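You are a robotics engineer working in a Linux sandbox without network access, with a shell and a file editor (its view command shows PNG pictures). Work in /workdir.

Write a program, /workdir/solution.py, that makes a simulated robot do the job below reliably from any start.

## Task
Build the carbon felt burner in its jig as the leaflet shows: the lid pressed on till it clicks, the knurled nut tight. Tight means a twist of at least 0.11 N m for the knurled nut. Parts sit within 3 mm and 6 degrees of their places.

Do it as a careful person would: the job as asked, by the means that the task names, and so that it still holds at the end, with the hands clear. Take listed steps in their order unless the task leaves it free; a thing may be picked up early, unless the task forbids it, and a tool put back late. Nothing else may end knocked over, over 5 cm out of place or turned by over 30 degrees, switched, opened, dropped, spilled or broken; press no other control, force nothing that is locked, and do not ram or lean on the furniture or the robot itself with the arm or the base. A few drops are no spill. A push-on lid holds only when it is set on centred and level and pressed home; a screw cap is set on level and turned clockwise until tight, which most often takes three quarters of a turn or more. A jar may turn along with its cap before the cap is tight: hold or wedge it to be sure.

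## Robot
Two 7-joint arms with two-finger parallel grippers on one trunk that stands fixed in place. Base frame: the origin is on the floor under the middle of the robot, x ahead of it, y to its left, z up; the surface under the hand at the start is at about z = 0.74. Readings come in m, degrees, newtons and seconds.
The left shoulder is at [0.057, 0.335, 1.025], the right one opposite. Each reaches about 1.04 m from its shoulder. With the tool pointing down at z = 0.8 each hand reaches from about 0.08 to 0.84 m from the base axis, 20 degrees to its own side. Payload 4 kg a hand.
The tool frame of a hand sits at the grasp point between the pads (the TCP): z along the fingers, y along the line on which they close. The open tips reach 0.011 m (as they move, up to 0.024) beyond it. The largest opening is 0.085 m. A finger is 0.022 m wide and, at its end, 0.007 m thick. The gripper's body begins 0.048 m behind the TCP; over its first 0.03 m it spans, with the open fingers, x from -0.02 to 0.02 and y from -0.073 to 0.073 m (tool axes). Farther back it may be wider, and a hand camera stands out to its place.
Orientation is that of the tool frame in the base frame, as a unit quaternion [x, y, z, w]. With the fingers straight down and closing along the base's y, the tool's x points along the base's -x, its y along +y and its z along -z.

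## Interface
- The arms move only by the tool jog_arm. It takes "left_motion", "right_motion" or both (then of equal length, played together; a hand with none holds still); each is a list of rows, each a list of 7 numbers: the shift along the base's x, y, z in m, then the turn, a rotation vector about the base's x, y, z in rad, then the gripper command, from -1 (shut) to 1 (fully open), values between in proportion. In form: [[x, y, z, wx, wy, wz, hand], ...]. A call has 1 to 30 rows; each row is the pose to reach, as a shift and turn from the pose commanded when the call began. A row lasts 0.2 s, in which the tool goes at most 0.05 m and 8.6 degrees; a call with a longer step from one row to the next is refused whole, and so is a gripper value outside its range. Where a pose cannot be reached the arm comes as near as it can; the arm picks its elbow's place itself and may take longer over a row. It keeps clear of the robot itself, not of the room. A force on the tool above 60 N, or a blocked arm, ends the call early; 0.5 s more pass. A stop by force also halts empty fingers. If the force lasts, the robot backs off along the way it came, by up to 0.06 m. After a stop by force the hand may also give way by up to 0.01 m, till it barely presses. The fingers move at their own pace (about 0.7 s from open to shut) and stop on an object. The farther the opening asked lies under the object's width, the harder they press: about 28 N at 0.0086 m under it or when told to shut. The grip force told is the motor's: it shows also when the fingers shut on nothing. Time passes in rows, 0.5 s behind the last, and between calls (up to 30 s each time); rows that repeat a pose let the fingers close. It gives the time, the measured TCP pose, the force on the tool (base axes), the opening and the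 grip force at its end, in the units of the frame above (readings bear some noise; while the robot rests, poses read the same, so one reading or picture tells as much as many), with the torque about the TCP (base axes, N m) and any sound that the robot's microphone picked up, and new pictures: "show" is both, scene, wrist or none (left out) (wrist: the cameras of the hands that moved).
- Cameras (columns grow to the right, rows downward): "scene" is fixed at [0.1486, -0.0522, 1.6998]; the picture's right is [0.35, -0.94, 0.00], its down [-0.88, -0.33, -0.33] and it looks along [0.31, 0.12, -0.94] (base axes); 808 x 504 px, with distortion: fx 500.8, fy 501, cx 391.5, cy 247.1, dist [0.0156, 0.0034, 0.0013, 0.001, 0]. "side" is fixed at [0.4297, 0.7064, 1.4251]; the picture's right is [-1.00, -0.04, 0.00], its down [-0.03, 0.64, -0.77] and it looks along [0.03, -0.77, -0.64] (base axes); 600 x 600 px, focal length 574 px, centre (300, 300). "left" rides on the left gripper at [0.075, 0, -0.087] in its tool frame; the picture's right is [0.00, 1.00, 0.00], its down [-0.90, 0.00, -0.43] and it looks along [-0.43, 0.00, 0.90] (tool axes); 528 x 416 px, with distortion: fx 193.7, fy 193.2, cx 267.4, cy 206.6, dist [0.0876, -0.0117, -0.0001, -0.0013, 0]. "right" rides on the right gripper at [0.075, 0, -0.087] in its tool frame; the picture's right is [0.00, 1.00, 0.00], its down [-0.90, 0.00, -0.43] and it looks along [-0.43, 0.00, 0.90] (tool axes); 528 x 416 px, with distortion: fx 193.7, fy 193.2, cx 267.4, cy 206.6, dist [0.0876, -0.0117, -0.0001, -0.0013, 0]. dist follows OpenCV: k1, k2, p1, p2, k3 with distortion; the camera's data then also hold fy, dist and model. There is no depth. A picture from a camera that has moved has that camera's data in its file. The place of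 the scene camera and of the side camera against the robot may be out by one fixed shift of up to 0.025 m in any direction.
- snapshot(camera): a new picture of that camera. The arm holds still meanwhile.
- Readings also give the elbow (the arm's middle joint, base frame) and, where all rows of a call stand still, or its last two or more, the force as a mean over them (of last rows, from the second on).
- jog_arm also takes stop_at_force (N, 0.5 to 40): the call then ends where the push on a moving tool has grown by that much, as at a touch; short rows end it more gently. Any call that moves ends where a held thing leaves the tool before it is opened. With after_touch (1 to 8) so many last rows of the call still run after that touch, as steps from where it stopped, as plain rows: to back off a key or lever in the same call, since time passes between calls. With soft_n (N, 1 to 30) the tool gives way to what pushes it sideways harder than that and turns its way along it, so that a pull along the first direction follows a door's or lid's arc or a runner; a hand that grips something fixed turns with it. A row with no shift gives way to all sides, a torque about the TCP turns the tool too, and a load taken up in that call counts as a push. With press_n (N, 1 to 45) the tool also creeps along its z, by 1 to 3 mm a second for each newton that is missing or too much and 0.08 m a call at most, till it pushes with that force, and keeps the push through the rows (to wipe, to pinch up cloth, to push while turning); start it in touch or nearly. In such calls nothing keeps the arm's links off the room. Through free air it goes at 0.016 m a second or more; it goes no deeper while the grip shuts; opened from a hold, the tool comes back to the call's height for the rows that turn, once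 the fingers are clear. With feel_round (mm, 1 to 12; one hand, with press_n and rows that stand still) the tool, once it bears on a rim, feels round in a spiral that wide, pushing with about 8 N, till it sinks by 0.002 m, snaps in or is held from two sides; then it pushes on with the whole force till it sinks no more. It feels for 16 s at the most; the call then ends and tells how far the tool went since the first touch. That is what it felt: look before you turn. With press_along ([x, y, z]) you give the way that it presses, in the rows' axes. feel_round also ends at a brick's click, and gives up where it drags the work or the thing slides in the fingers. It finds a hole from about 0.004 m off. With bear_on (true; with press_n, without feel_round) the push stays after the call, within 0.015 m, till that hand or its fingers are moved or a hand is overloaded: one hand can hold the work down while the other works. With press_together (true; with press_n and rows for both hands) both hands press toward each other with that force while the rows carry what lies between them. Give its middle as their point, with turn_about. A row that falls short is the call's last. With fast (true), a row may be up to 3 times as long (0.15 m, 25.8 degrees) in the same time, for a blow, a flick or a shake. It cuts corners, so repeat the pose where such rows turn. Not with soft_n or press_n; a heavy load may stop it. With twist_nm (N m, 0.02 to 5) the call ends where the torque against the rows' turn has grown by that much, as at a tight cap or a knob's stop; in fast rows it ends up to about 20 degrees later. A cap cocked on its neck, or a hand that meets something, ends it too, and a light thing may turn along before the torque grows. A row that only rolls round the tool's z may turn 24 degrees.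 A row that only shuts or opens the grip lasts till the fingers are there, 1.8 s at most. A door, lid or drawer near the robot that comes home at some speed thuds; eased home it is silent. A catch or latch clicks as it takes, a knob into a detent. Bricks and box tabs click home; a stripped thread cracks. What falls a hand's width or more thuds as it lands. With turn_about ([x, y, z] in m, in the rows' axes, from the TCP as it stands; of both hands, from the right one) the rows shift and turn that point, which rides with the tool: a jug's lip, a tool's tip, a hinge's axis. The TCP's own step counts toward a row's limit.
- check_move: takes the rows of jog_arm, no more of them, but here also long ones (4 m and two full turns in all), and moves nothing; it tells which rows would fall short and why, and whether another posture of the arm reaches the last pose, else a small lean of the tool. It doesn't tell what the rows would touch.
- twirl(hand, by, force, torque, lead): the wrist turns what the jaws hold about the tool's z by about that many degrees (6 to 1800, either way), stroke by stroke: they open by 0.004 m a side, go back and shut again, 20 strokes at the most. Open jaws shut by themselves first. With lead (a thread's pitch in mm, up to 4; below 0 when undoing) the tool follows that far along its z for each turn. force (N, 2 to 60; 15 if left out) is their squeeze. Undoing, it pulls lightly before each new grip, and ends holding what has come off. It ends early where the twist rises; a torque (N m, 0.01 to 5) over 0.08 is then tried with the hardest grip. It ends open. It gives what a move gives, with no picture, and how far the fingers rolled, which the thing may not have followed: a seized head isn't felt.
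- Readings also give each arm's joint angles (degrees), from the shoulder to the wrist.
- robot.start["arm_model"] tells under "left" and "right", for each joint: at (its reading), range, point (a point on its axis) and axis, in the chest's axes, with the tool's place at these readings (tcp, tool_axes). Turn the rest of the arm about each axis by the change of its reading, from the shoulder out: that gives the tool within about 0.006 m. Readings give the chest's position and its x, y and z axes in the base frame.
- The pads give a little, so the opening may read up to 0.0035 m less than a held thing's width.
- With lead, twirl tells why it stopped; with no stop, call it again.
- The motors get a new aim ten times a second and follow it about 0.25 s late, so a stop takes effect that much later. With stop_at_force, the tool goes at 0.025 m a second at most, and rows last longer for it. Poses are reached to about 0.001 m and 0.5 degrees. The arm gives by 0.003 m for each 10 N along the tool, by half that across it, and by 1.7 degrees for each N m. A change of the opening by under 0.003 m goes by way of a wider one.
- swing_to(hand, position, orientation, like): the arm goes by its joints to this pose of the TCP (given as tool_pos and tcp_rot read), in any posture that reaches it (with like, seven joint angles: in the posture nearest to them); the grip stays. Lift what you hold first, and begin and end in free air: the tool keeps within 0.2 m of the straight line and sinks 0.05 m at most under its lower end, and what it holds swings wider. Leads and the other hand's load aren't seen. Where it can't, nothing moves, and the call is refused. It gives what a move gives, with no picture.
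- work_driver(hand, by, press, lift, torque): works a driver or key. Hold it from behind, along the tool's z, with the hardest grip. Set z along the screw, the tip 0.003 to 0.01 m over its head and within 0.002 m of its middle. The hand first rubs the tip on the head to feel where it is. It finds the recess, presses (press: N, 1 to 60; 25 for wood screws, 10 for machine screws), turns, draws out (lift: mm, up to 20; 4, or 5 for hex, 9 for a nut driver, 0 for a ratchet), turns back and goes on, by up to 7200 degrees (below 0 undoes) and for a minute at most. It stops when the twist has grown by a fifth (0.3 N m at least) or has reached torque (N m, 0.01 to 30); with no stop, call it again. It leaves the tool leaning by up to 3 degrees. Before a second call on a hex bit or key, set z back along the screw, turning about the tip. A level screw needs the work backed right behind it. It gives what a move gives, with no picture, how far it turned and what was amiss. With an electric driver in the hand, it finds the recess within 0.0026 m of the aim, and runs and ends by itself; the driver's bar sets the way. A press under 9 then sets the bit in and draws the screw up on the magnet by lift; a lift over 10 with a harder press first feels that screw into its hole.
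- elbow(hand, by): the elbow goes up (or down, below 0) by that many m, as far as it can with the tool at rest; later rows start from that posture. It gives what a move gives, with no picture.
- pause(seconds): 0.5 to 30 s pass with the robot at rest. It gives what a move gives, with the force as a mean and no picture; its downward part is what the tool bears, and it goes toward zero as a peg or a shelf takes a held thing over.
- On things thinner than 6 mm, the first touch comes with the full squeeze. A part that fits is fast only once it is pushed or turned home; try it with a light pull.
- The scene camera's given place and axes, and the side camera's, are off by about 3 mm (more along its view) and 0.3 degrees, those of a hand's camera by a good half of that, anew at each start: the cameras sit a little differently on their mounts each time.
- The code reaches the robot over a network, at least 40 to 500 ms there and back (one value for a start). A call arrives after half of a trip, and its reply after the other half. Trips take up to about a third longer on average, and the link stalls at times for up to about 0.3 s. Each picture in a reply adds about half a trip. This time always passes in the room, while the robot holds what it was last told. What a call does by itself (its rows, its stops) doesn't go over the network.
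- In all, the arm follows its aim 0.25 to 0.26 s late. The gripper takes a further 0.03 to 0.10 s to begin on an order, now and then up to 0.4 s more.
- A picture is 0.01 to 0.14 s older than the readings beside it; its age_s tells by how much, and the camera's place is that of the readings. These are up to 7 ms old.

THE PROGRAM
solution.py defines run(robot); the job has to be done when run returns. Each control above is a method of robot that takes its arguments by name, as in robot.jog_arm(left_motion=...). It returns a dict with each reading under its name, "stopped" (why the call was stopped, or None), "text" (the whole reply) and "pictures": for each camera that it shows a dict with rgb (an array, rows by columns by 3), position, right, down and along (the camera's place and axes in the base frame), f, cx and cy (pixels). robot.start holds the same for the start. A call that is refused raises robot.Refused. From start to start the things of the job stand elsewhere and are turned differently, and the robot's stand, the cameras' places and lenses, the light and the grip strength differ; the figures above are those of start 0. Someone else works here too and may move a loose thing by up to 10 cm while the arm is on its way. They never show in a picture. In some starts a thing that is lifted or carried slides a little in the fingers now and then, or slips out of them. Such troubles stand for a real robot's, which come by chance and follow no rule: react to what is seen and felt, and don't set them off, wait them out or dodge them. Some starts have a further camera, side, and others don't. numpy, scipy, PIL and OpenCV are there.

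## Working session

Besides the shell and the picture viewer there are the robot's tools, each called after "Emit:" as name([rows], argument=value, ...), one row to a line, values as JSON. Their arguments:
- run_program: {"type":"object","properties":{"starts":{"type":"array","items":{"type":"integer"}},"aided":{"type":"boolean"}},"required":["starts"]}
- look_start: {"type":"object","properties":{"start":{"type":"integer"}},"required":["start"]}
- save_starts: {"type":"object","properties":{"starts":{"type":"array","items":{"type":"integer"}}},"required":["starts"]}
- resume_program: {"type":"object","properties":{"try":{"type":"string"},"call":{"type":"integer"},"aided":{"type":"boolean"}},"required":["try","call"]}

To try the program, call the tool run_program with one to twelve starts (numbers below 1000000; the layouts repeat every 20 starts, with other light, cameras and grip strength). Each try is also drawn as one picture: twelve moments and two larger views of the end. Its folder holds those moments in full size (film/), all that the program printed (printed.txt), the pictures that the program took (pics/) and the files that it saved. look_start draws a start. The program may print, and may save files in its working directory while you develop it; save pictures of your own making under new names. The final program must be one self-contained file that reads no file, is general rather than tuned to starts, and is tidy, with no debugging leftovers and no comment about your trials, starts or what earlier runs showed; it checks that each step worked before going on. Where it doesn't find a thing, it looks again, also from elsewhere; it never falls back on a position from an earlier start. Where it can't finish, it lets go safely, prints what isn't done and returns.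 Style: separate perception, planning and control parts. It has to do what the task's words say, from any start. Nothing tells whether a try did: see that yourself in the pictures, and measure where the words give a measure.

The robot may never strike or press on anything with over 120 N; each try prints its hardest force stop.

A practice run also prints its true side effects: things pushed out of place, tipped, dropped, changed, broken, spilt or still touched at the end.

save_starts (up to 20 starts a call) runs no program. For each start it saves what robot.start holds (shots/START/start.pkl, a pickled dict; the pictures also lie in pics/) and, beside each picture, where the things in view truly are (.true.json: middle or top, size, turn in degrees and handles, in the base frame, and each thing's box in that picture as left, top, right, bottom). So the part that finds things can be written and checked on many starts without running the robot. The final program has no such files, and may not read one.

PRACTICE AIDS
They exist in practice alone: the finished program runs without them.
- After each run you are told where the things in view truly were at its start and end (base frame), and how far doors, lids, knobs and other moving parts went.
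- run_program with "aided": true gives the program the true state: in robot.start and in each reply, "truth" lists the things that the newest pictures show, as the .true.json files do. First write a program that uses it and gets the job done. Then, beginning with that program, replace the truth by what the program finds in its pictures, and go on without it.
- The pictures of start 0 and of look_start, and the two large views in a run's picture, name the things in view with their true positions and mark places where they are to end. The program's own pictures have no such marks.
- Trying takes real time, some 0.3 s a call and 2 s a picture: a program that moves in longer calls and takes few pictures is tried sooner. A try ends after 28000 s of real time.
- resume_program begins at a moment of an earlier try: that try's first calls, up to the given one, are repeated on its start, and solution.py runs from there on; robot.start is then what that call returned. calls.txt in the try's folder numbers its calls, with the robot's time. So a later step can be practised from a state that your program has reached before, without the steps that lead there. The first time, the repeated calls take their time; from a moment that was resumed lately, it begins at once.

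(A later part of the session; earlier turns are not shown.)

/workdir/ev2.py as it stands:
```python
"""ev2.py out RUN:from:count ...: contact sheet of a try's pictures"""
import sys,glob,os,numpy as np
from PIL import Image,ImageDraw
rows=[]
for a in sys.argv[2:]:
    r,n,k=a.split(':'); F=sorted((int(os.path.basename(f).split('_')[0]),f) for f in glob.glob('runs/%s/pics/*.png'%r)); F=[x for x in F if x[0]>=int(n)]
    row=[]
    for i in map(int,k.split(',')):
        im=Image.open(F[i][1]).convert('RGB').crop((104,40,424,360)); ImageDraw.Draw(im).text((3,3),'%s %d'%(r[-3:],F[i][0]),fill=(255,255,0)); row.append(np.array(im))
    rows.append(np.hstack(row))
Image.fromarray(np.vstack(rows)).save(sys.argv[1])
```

View /workdir/ev048a.png

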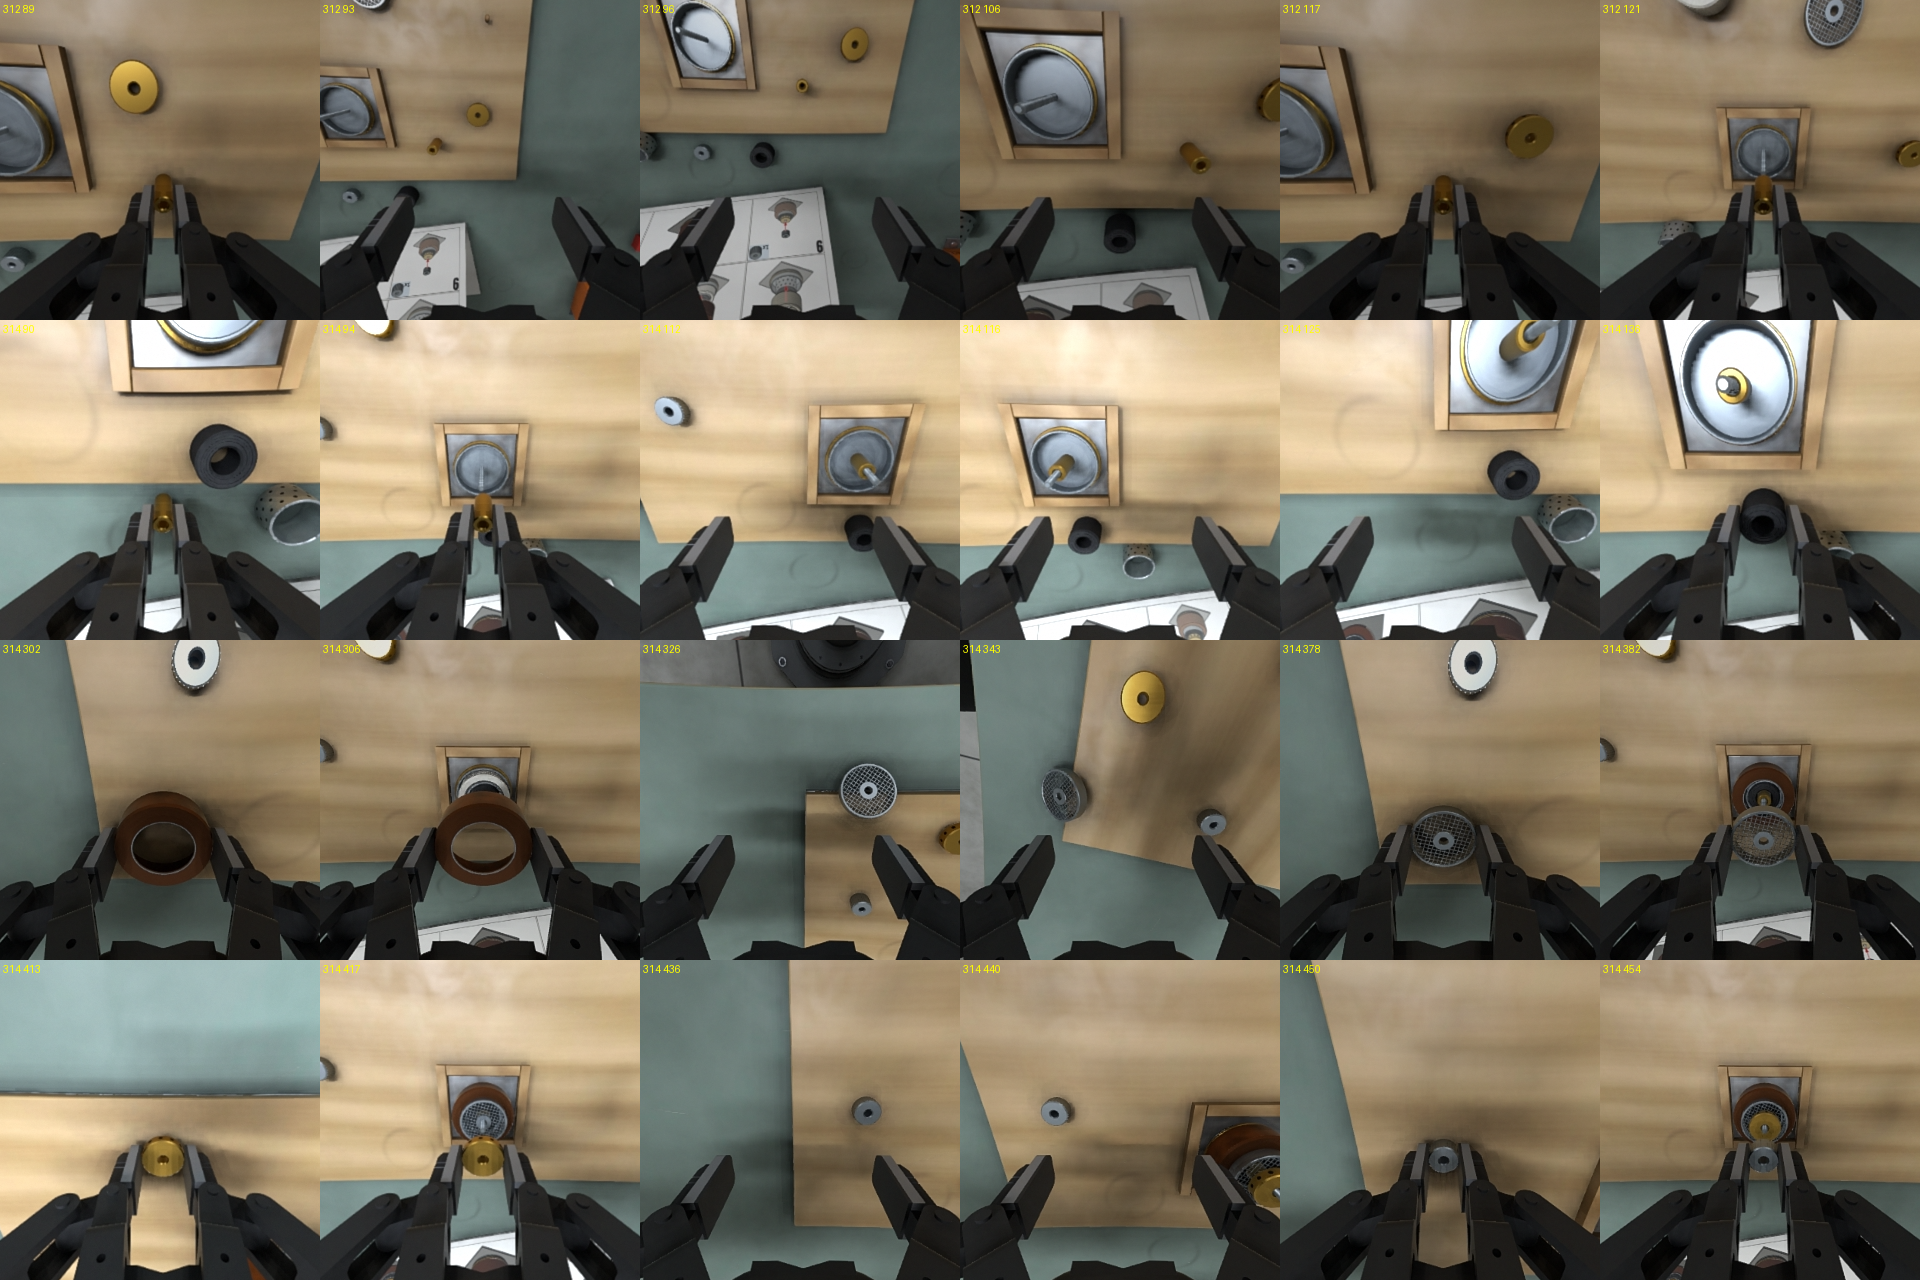

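View /workdir/ev048b.png

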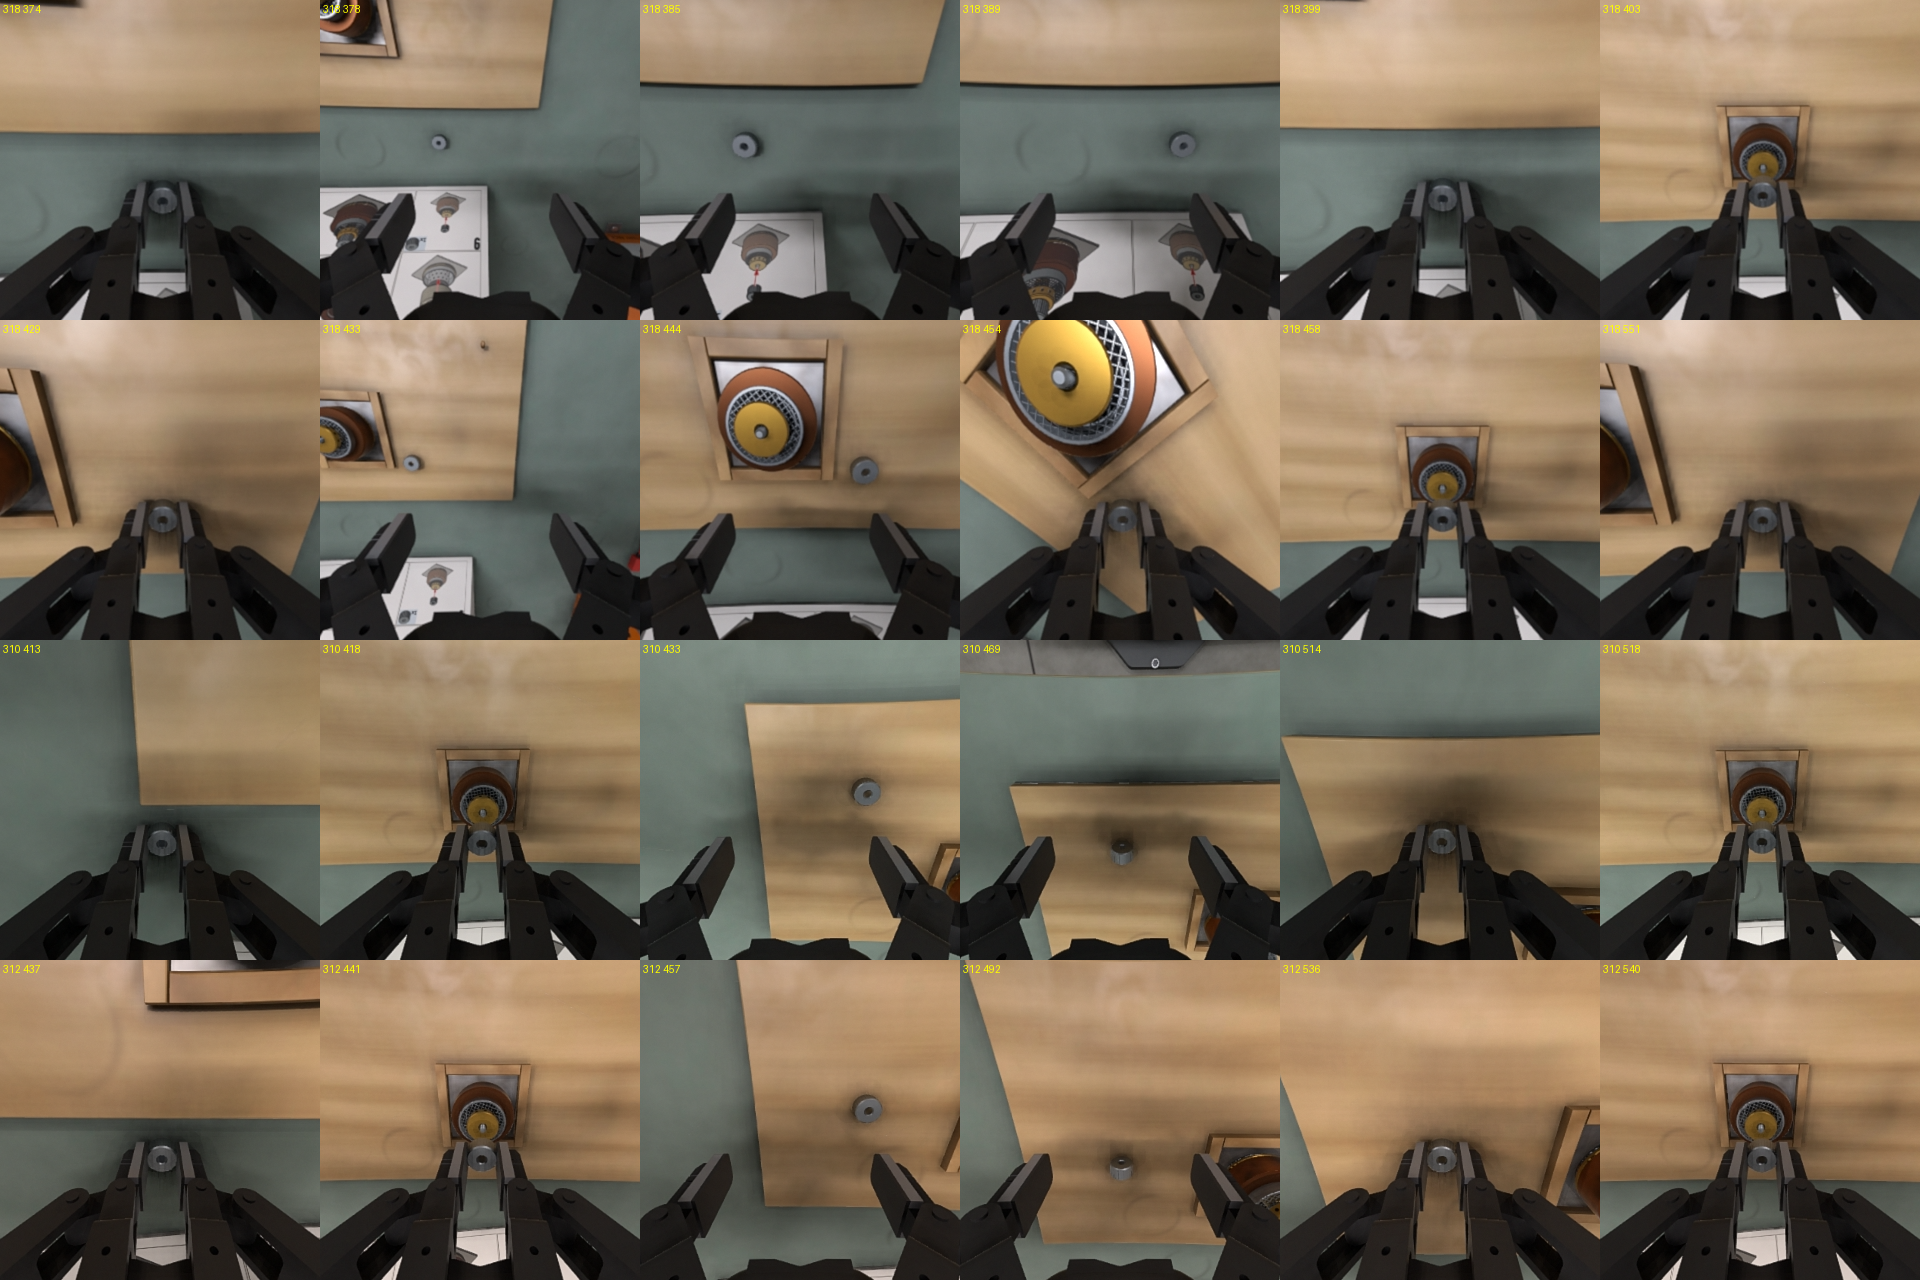

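```bash
cd /workdir && sed -n 85,97p runs/048_start312/calls.txt | cut -c1-260; echo ...; sed -n 372,380p runs/048_start318/calls.txt | cut -c1-260; echo ...; sed -n 400,436p runs/048_start318/calls.txt | cut -c1-200; echo; for d in runs/047_* runs/048_*; do cmp -s $d/solution.py solution.py && echo -n "= " || echo -n "DIFF($d) "; done; echo; grep -nE "open\(|np\.load|pickle|imread|imwrite|\.save\(|truth|TODO|DEBUG|debug|start [0-9]|trial|earlier run" solution.py; grep -n "^import\|^from\|^# ---\|^# ==\|^class \|^def run" solution.py; grep -n "print(" solution.py; python3 -m pyflakes solution.py 2>&1 | head
```

```text
85 125.6 s jog_arm
86 126.8 s jog_arm
87 128.1 s jog_arm
88 128.2 s snapshot
89 128.6 s check_move
90 128.7 s check_move
91 129.7 s jog_arm
92 130.6 s jog_arm
93 131.6 s jog_arm
94 134.4 s jog_arm
95 135.6 s jog_arm
96 136.6 s jog_arm
97 136.6 s snapshot
...
372 495.8 s jog_arm
373 495.9 s snapshot
374 496.9 s jog_arm
375 498.2 s jog_arm
376 499.6 s jog_arm
377 499.6 s snapshot
378 500.0 s check_move
379 500.0 s check_move
380 501.1 s jog_arm
...
400 522.2 s jog_arm
401 522.3 s snapshot
402 522.9 s check_move
403 523.0 s check_move
404 524.0 s jog_arm
405 525.9 s jog_arm
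406 527.1 s jog_arm
407 529.8 s jog_arm
408 530.8 s jog_arm
409 531.8 s jog_arm
410 531.8 s snapshot
411 533.2 s jog_arm
412 534.4 s jog_arm
413 536.8 s jog_arm
414 536.8 s snapshot
415 538.1 s jog_arm
416 539.2 s jog_arm
417 541.5 s jog_arm
418 543.4 s jog_arm
419 543.5 s check_move
420 545.0 s jog_arm
421 546.4 s jog_arm
422 548.7 s jog_arm
423 550.7 s jog_arm
424 552.0 s jog_arm
425 553.8 s jog_arm
426 554.9 s jog_arm
427 555.9 s jog_arm
428 557.2 s jog_arm
429 557.3 s snapshot
430 558.3 s jog_arm
431 559.4 s jog_arm
432 560.8 s jog_arm
433 560.9 s snapshot
434 565.6 s check_move
435 565.7 s check_move
436 566.7 s jog_arm

= = = = = = = = = = = = = = = = = = = = 
10:import itertools
11:import re
12:from dataclasses import dataclass, field, replace
13:from functools import cached_property, lru_cache
15:import cv2
16:import numpy as np
17:from scipy.spatial.transform import Rotation
19:# ======================================================================================
21:# ======================================================================================
34:class Part:
104:# ======================================================================================
106:# ======================================================================================
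162:class Pose:
180:# ======================================================================================
182:# ======================================================================================
220:class Camera:
228:class View:
321:# ======================================================================================
323:# ======================================================================================
343:class Outline:
504:# ======================================================================================
506:# ======================================================================================
509:class Bench:
556:class Plan:
647:# ======================================================================================
649:# ======================================================================================
693:# ======================================================================================
695:# ======================================================================================
701:class Sighting:
884:# ======================================================================================
886:# ======================================================================================
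966:# ======================================================================================
968:# ======================================================================================
1013:class Room:
1041:class Grasp:
1222:# ======================================================================================
1224:# ======================================================================================
1230:class Trouble(Exception):
1234:class Dropped(Exception):
1238:class Hand:
1406:# ======================================================================================
1408:# ======================================================================================
1419:class Lookout:
1584:# ======================================================================================
1586:# ======================================================================================
1593:class Job:
1887:def run(robot):
1893:        print(f"Stopped: {trouble}. Not built in:", ", ".join(part.name for part in PARTS if part not in built))
python3.13: No module named pyflakes
```

View /workdir/runs/048_start318/film.png

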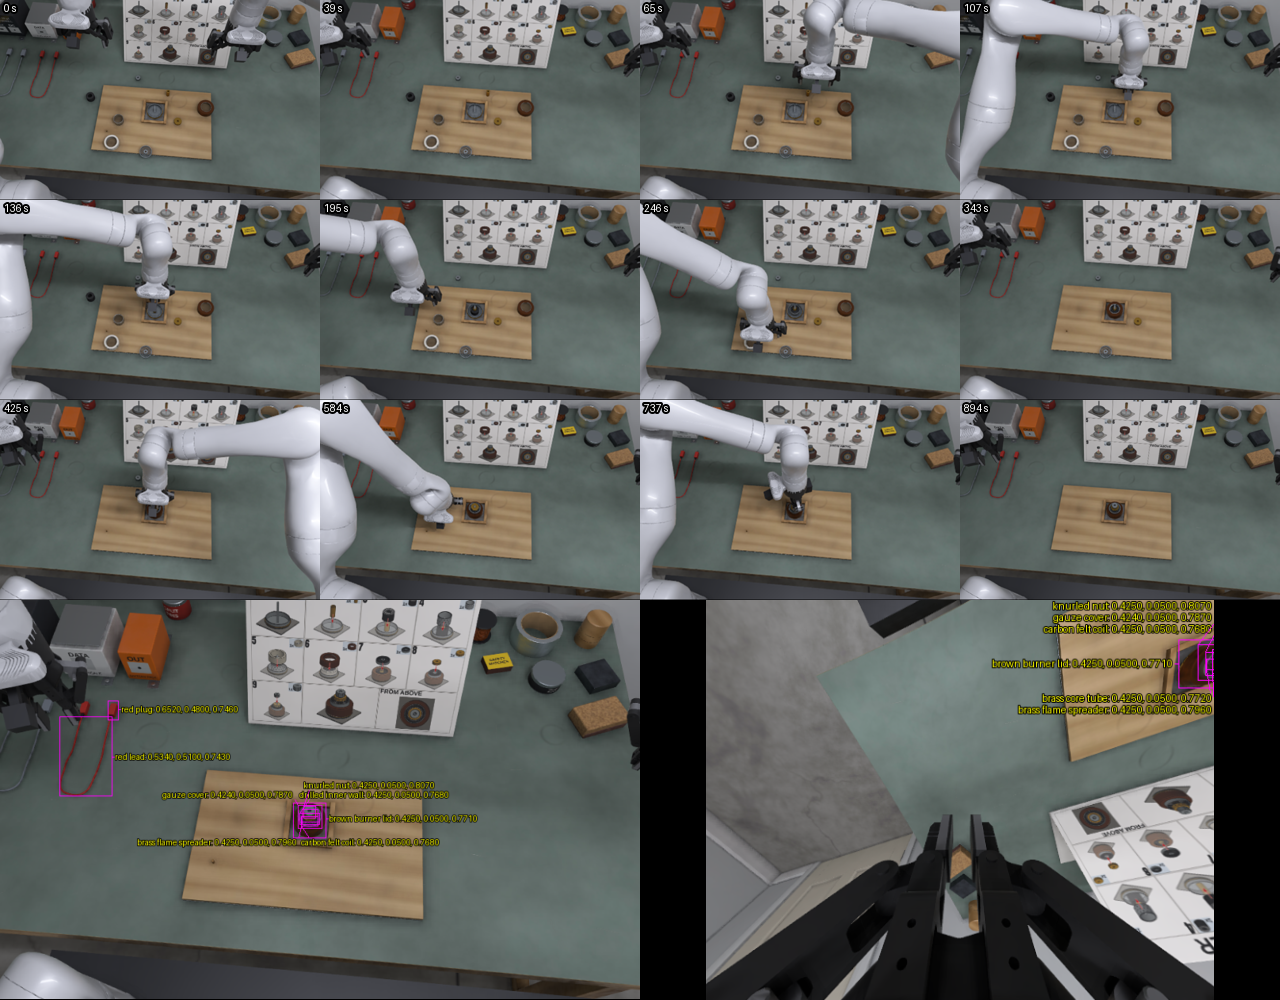

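View /workdir/runs/048_start319/film.png

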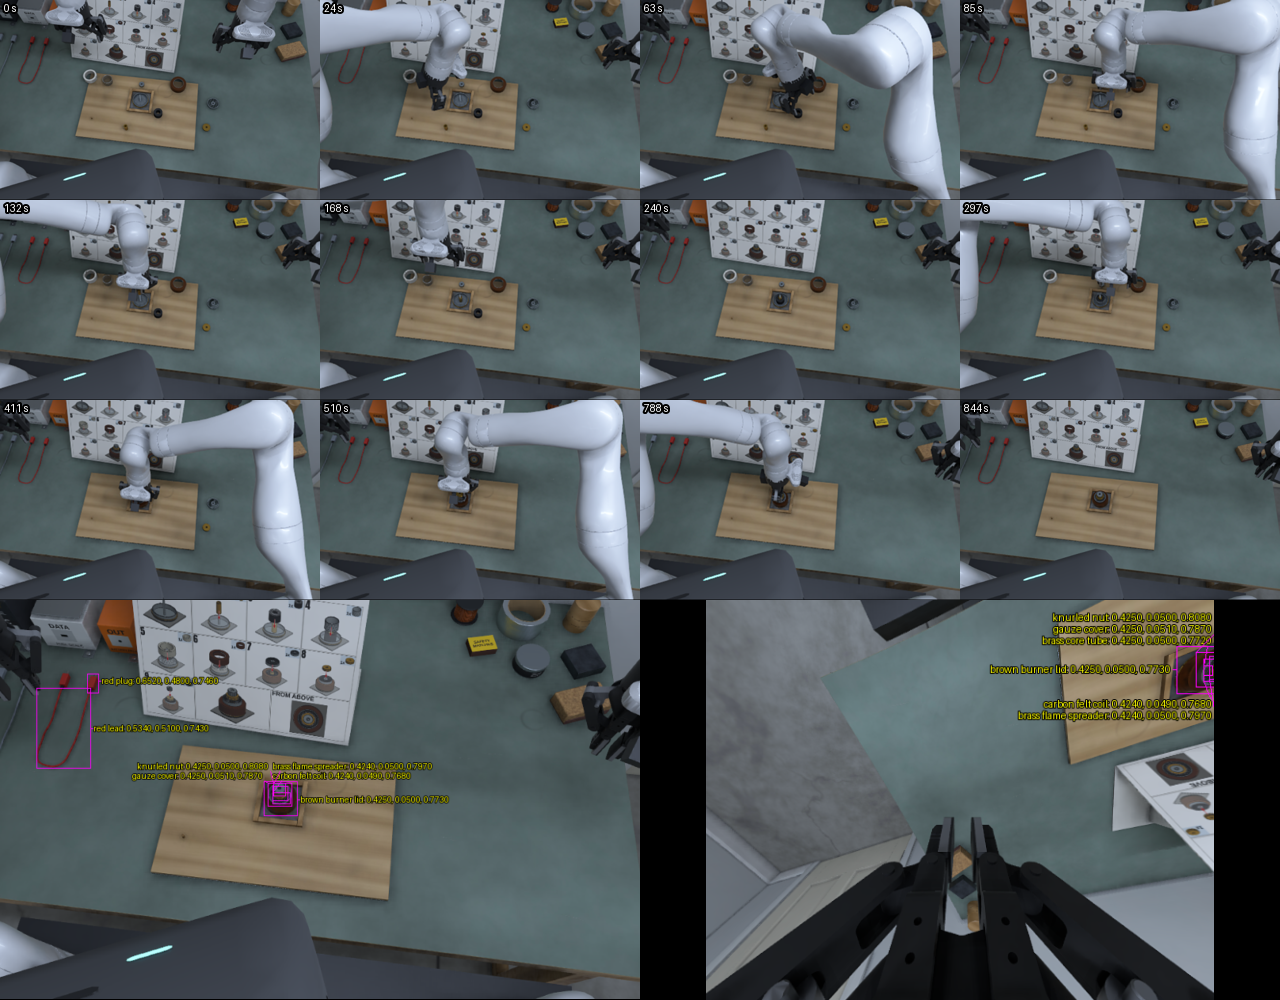

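```bash
cd /workdir && python3 ev2.py ev048c.png 048_start315:226:0,4,5,6,9,11 048_start316:372:0,2,3,4,7,9; sed -n 1584,1895p solution.py
```

```text
# ======================================================================================
# Control: the job
# ======================================================================================

SLID = 0.0009           # a held part that shows this far from where it did has moved in the fingers
ASTRAY = 0.004          # and one that shows this far from where it should was not taken as planned
HOME_PLAY = 0.0022      # a part's top is to be this near to its height


class Job:
    def __init__(self, robot):
        self.hands = {side: Hand(robot, side) for side in SIDES}
        self.lookout = Lookout(self.hands)
        self.regrips = 0

    @property
    def room(self):
        return self.lookout.room

    @property
    def bench(self):
        return self.room.bench

    @property
    def clicked(self):
        return any("snap" in hand.sounds for hand in self.hands.values())

    # ---------------------------------------------------------------- picking up and putting down

    def choose(self, part, grasps, endings):
        """The best hand and grasp that reach the part and then one of the endings: the burner, or a free spot."""
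        options = [(grasp.cost + wrist_strain(grasp.rotation, side) + 1.5 * rank, side, grasp) for grasp in grasps
                   for rank, side in enumerate(hands_for(grasp.position)) if wrist_strain(grasp.rotation, side) < 1.1]
        options.sort(key=lambda option: option[0])
        clear = ((side, grasp) for _, side, grasp in options if is_clear(grasp, part, self.room))
        for side, grasp in itertools.islice(clear, 120):
            hand = self.lookout.take(side)
            lifted = np.r_[grasp.position[:2], TRAVEL_HEIGHT]
            way = hand.route(grasp.approach, grasp.rotation)
            way += [(grasp.position, grasp.rotation), (lifted, grasp.rotation)]
            if not hand.can_reach(way):
                continue
            for position, rotation in itertools.islice(endings(part, grasp, self.room, side), 6):
                above = np.r_[position[:2], TRAVEL_HEIGHT]
                between = ((lifted + above) / 2, tool_rotation(60 * hand.sign))
                if hand.can_reach(way + [between, (above, rotation), (position, rotation)]):
                    return hand, grasp, (position, rotation)
        return None

    def pick(self, hand, pose, grasp):
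        """Takes hold of the part; False if the fingers did not get it."""
        hand.opening = grasp.opening
        hand.travel(grasp.approach, grasp.rotation, rest=1)
        if hand.move(grasp.position, pace=0.004, rest=1, stop_at_force=4):
            if hand.take_hold(grasp.width):
                grasp.held = Pose(pose.seen_from(hand.position, hand.rotation).centre * [1, 0, 1], grasp.held.axis)
                return True
            hand.grip(grasp.opening)
        self.lookout.misses.append(pose.centre)
        hand.move(grasp.approach, pace=0.01)
        return False

    def carry(self, hand, part, grasp):
        """Takes the part above the burner; False if it does not sit in the fingers as it should."""
        before = measure_in_hand(part, grasp.held, hand.look())
        hand.move(hand.aim + 0.02 * UP, pace=0.006)
        hand.travel(self.bench.tin + TRAVEL_HEIGHT * UP, TOOL_DOWN, pace=0.025, rest=2)
        view = hand.look()
        after, loose = (measure_in_hand(part, before.pose, view, loose) for loose in (False, True))
        slid = np.linalg.norm(after.pose.centre - before.pose.centre) > SLID or loose.score > after.score + 0.15
        if slid or np.linalg.norm(before.pose.centre - grasp.held.centre) > ASTRAY:
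            grasp.held = loose.pose
            return False
        grasp.held = Pose((before.pose.centre + after.pose.centre) / 2, grasp.held.axis)
        return True

    def set_down(self, hand, part, grasp, position, rotation):
        """Lowers the held part onto the board, and lets go."""
        hand.travel(position + 0.03 * UP, rotation, pace=0.025)
        if hand.move(position + 0.006 * UP, pace=0.003, stop_at_force=3):
            hand.move(position - 0.0008 * UP, pace=0.001, stop_at_force=2.5)
        pose = grasp.held.carried_by(hand.position, hand.rotation)
        self.room.loose[part] = Sighting(part, pose, 0.0)
        self.lookout.upper_ends[part] = pose.axis
        hand.grip(grasp.opening)
        hand.move(hand.aim - 0.04 * hand.aim_rotation[:, 2], pace=0.008)

    def put_aside(self, hand, part, grasp):
        """Puts the held part on a free spot of the board, the way up that it is held."""
        hand.move(np.r_[hand.aim[:2], max(hand.aim[2], TRAVEL_HEIGHT)], pace=0.006)
        as_held = replace(grasp, held=Pose(grasp.held.centre, grasp.held.axis * -np.sign(grasp.held.axis[2])))
        for end in set_downs(part, as_held, self.room, hand.side):
            if hand.can_reach(hand.route(*end)):
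                return self.set_down(hand, part, grasp, *end)
        raise Trouble(f"there is no room to put the {part.name} down")

    def stand_up(self, part, pose):
        """Moves a part to a free spot, and turns it toward upright; False if there is no way to take it."""
        plan = (self.choose(part, grasps_for(part, pose, self.room, turning=True), set_downs)
                or self.choose(part, pinches_for(part, pose, self.room), set_downs))
        if plan is None:
            self.lookout.misses.append(pose.centre)
            return False
        hand, grasp, end = plan
        if self.pick(hand, pose, grasp):
            hand.move(hand.aim + 0.02 * UP, pace=0.006)
            self.set_down(hand, part, grasp, *end)
        return True

    def make_room(self, part, pose):
        """Takes away a loose part that lies round or against this one."""
        for other, seen in self.room.loose.items():
            gap = np.linalg.norm(seen.pose.centre - pose.centre) - other.radius - part.radius
            if other is not part and gap < 0.01:
                self.stand_up(other, self.lookout.locate(other))
                return

    # ---------------------------------------------------------------- putting a part on the burner

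    def lower_on(self, hand, part, grasp):
        """Lowers the held part onto the burner, feeling round where it meets a rim.

        Gives how far above its loose seat it stays; infinity if it has gone beside the burner.
        """
        def tool_at(height):
            return self.bench.tin + (height + part.height / 2) * UP - TOOL_DOWN @ grasp.held.centre

        seat = tool_at(part.loose_seat)
        hand.move(tool_at(STUD_TOP + 0.012), TOOL_DOWN, pace=0.01, rest=1)
        hand.move(tool_at(part.entry + 0.002), pace=0.004, stop_at_force=4)
        for reach in (3, 3, 4, None):
            hand.move(seat - 0.006 * UP, pace=part.pace, stop_at_force=4)
            if hand.position[2] < seat[2] + 0.0012 or reach is None:
                break
            hand.press(8, feel_round=reach)
            if np.linalg.norm((hand.position - seat)[:2]) > 0.0055:
                return np.inf
            if hand.position[2] < seat[2] + 0.0012:
                hand.move(np.r_[seat[:2], hand.aim[2] + 0.0005], rest=1)
                break
        return hand.position[2] - seat[2]

    def let_go(self, hand, part):
        """The lid is let go just above its catch, which the jolt of opening fingers would set off short of home."""
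        if part is LID and not self.clicked:
            hand.move(np.r_[hand.aim[:2], hand.position[2] + 0.003], pace=0.0015, rest=1)
        hand.grip(2 * part.radius + 0.010)
        hand.move(np.r_[hand.aim[:2], 0.84 + 0.015 * (part.seat > 0.78)], pace=0.012)

    def press_top(self, hand, part, force, yaw=0):
        """Touches the part's top with both finger tips, and presses if need be; gives how much too high it stays."""
        top = self.bench.tin + (part.seat + part.height + finger_reach(part.press_opening)) * UP
        clear = top + (max(part.entry - part.seat, STUD_TOP - part.seat - part.height) + 0.008) * UP
        hand.move(np.r_[hand.aim[:2], max(clear[2], hand.aim[2])], pace=0.012)
        hand.opening = part.press_opening
        hand.move(clear, tool_rotation(yaw * hand.sign), rest=4)
        if hand.move(top + 0.004 * UP, pace=0.003, stop_at_force=3):
            hand.move(top - 0.005 * UP, pace=0.001, stop_at_force=3)
        if hand.reply["stopped"] and (hand.position[2] > top[2] + HOME_PLAY or part is LID):
            hand.press(force if hand.position[2] < top[2] + 0.007 else 6, rows=8)
        rise = hand.position[2] - top[2]
        hand.move(np.r_[hand.aim[:2], clear[2]], pace=0.012)
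        return rise

    def press_home(self, hand, part):
        """True if the part that was let go is at its height, or, for the lid, once it has clicked."""
        if part is not LID:
            return abs(self.press_top(hand, part, 6)) < HOME_PLAY
        for force, yaw in ((22, 0), (32, 90), (42, 45)):
            rise = self.press_top(hand, part, force, yaw)
            if self.clicked or rise < -0.003 or rise > 0.005:
                break
        return self.clicked

    def lies_home(self, part, pose):
        """Whether a part that has slipped onto its seat by itself can stay there."""
        if part is NUT or not is_seated(part, pose, self.bench):
            return False
        hand = self.lookout.take(hands_for(self.bench.tin)[0])
        hand.travel(self.bench.tin + TRAVEL_HEIGHT * UP, TOOL_DOWN)
        return self.press_home(hand, part)

    # ---------------------------------------------------------------- the nut

    def straddle_nut(self, hand, depth, rotation=None):
        """Brings the open fingers round the nut, their tips so far below its top when it is home."""
        at = self.bench.tin + (NUT.seat + NUT.height - depth + finger_reach(2 * NUT.radius)) * UP
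        hand.opening = 2 * NUT.radius + 0.012
        hand.move(np.r_[at[:2], hand.aim[2]], rotation, rest=3)
        hand.move(at, pace=0.004, rest=1, stop_at_force=4)

    def run_nut_down(self, hand):
        """Twirls the nut till the twist rises."""
        for _ in range(5):
            hand.twirl(by=1800, force=20, torque=NUT_TWIRL, lead=NUT_PITCH_MM)
            if "twist" in (hand.reply["stopped"] or ""):
                break
            self.straddle_nut(hand, 0.007)

    def tighten_nut(self, hand):
        """Turns slowly with the hardest grip; True once the nut bears a twist well over the one asked for."""
        for twist in NUT_TWISTS:
            self.straddle_nut(hand, NUT.grip, tool_rotation(45 + 45 * hand.sign))
            hand.grip(0.0)
            hand.twist(45, twist + 0.02)
            tight = hand.wind_up(twist) and hand.width > NUT.radius
            hand.grip(2 * NUT.radius + 0.012)
            if tight:
                return True
        return False

    def undo_nut(self, hand):
        """Unscrews a nut that has seized on its way, and leaves it on the stud's end."""
        self.straddle_nut(hand, 0.005)
        for _ in range(4):
            hand.twirl(by=-1080, force=35, lead=-NUT_PITCH_MM)
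            if hand.width < 2 * NUT.radius + 0.002:
                break

    def screw_home(self, hand):
        """Screws the nut down and tight; False if it has to be set on anew."""
        hand.press(4, rows=4)
        for attempt in range(3):
            self.run_nut_down(hand)
            self.let_go(hand, NUT)
            hand.park()
            hand.travel(self.bench.tin + TRAVEL_HEIGHT * UP, TOOL_DOWN)
            rise = self.press_top(hand, NUT, 6)
            if rise < -HOME_PLAY:
                return False
            if rise < HOME_PLAY and self.tighten_nut(hand):
                self.let_go(hand, NUT)
                return True
            if rise > HOME_PLAY and attempt:
                break
            self.straddle_nut(hand, 0.007)
        self.undo_nut(hand)
        self.let_go(hand, NUT)
        return False

    # ---------------------------------------------------------------- the whole

    def try_part(self, part, pose):
        """One go at a part that was just seen: it is stood up, put aside again, or built in, which gives True."""
        plan = pose.tilt < 0.1 and self.choose(part, grasps_for(part, pose, self.room, turning=False), over_burner)
        if not plan:
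            if not self.stand_up(part, pose):
                self.make_room(part, pose)
            return False
        hand, grasp, _ = plan
        if not self.pick(hand, pose, grasp):
            return False
        if not self.carry(hand, part, grasp) and self.regrips < 3:
            self.regrips += 1
            self.put_aside(hand, part, grasp)
            return False
        rise = self.lower_on(hand, part, grasp)
        if part is NUT and rise < -0.0025:      # its thread catches one way up only, and its faces look alike
            grasp.held = Pose(grasp.held.centre, -grasp.held.axis)
            rise = np.inf
        if rise > max(0.0015, (part.entry - part.loose_seat) / 3):
            self.put_aside(hand, part, grasp)
            return False
        self.lookout.forget(part)
        if part is NUT:
            return self.screw_home(hand)
        self.let_go(hand, part)
        return self.press_home(hand, part)

    def build_in(self, part):
        last_place, self.regrips = None, 0
        self.lookout.misses.clear()
        for hand in self.hands.values():
            hand.sounds.clear()
        for _ in range(24):
            pose = self.lookout.locate(part, last_place)
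            try:
                if (self.lies_home(part, pose) or self.try_part(part, pose)) and self.lookout.confirm(part):
                    return
                last_place = self.bench.tin
            except Dropped as loss:
                last_place = loss.args[0]
                self.lookout.forget(part)
        raise Trouble(f"the {part.name} would not go home")

    def build(self):
        self.lookout.get_ready()
        for part in PARTS:
            self.build_in(part)

    def withdraw(self):
        """Lets go of whatever is held, only once it stands on something, and takes both hands away."""
        for hand in self.hands.values():
            try:
                if hand.load:
                    hand.opening = hand.load - 0.009
                    hand.move(np.r_[hand.aim[:2], TABLE_TOP], pace=0.004, stop_at_force=3)
                    hand.grip(hand.width + SPARE_OPENING)
                hand.park()
            except (Dropped, hand.robot.Refused):
                hand.park()


def run(robot):
    job = Job(robot)
    try:
        job.build()
    except (Trouble, robot.Refused) as trouble:
        built = job.bench.built if job.room else []
        print(f"Stopped: {trouble}. Not built in:", ", ".join(part.name for part in PARTS if part not in built))
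    finally:
        job.withdraw()
```

View /workdir/ev048c.png

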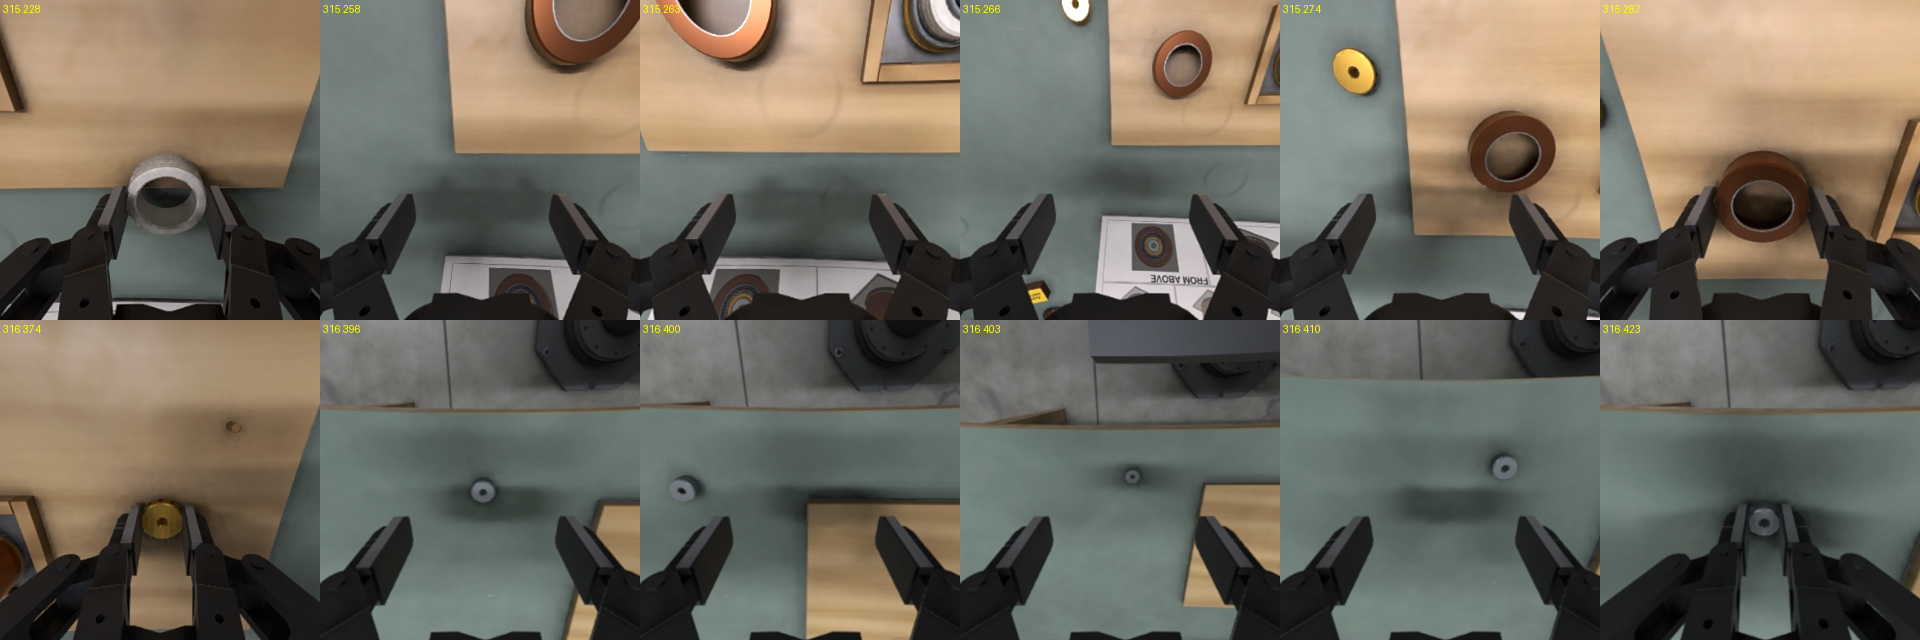

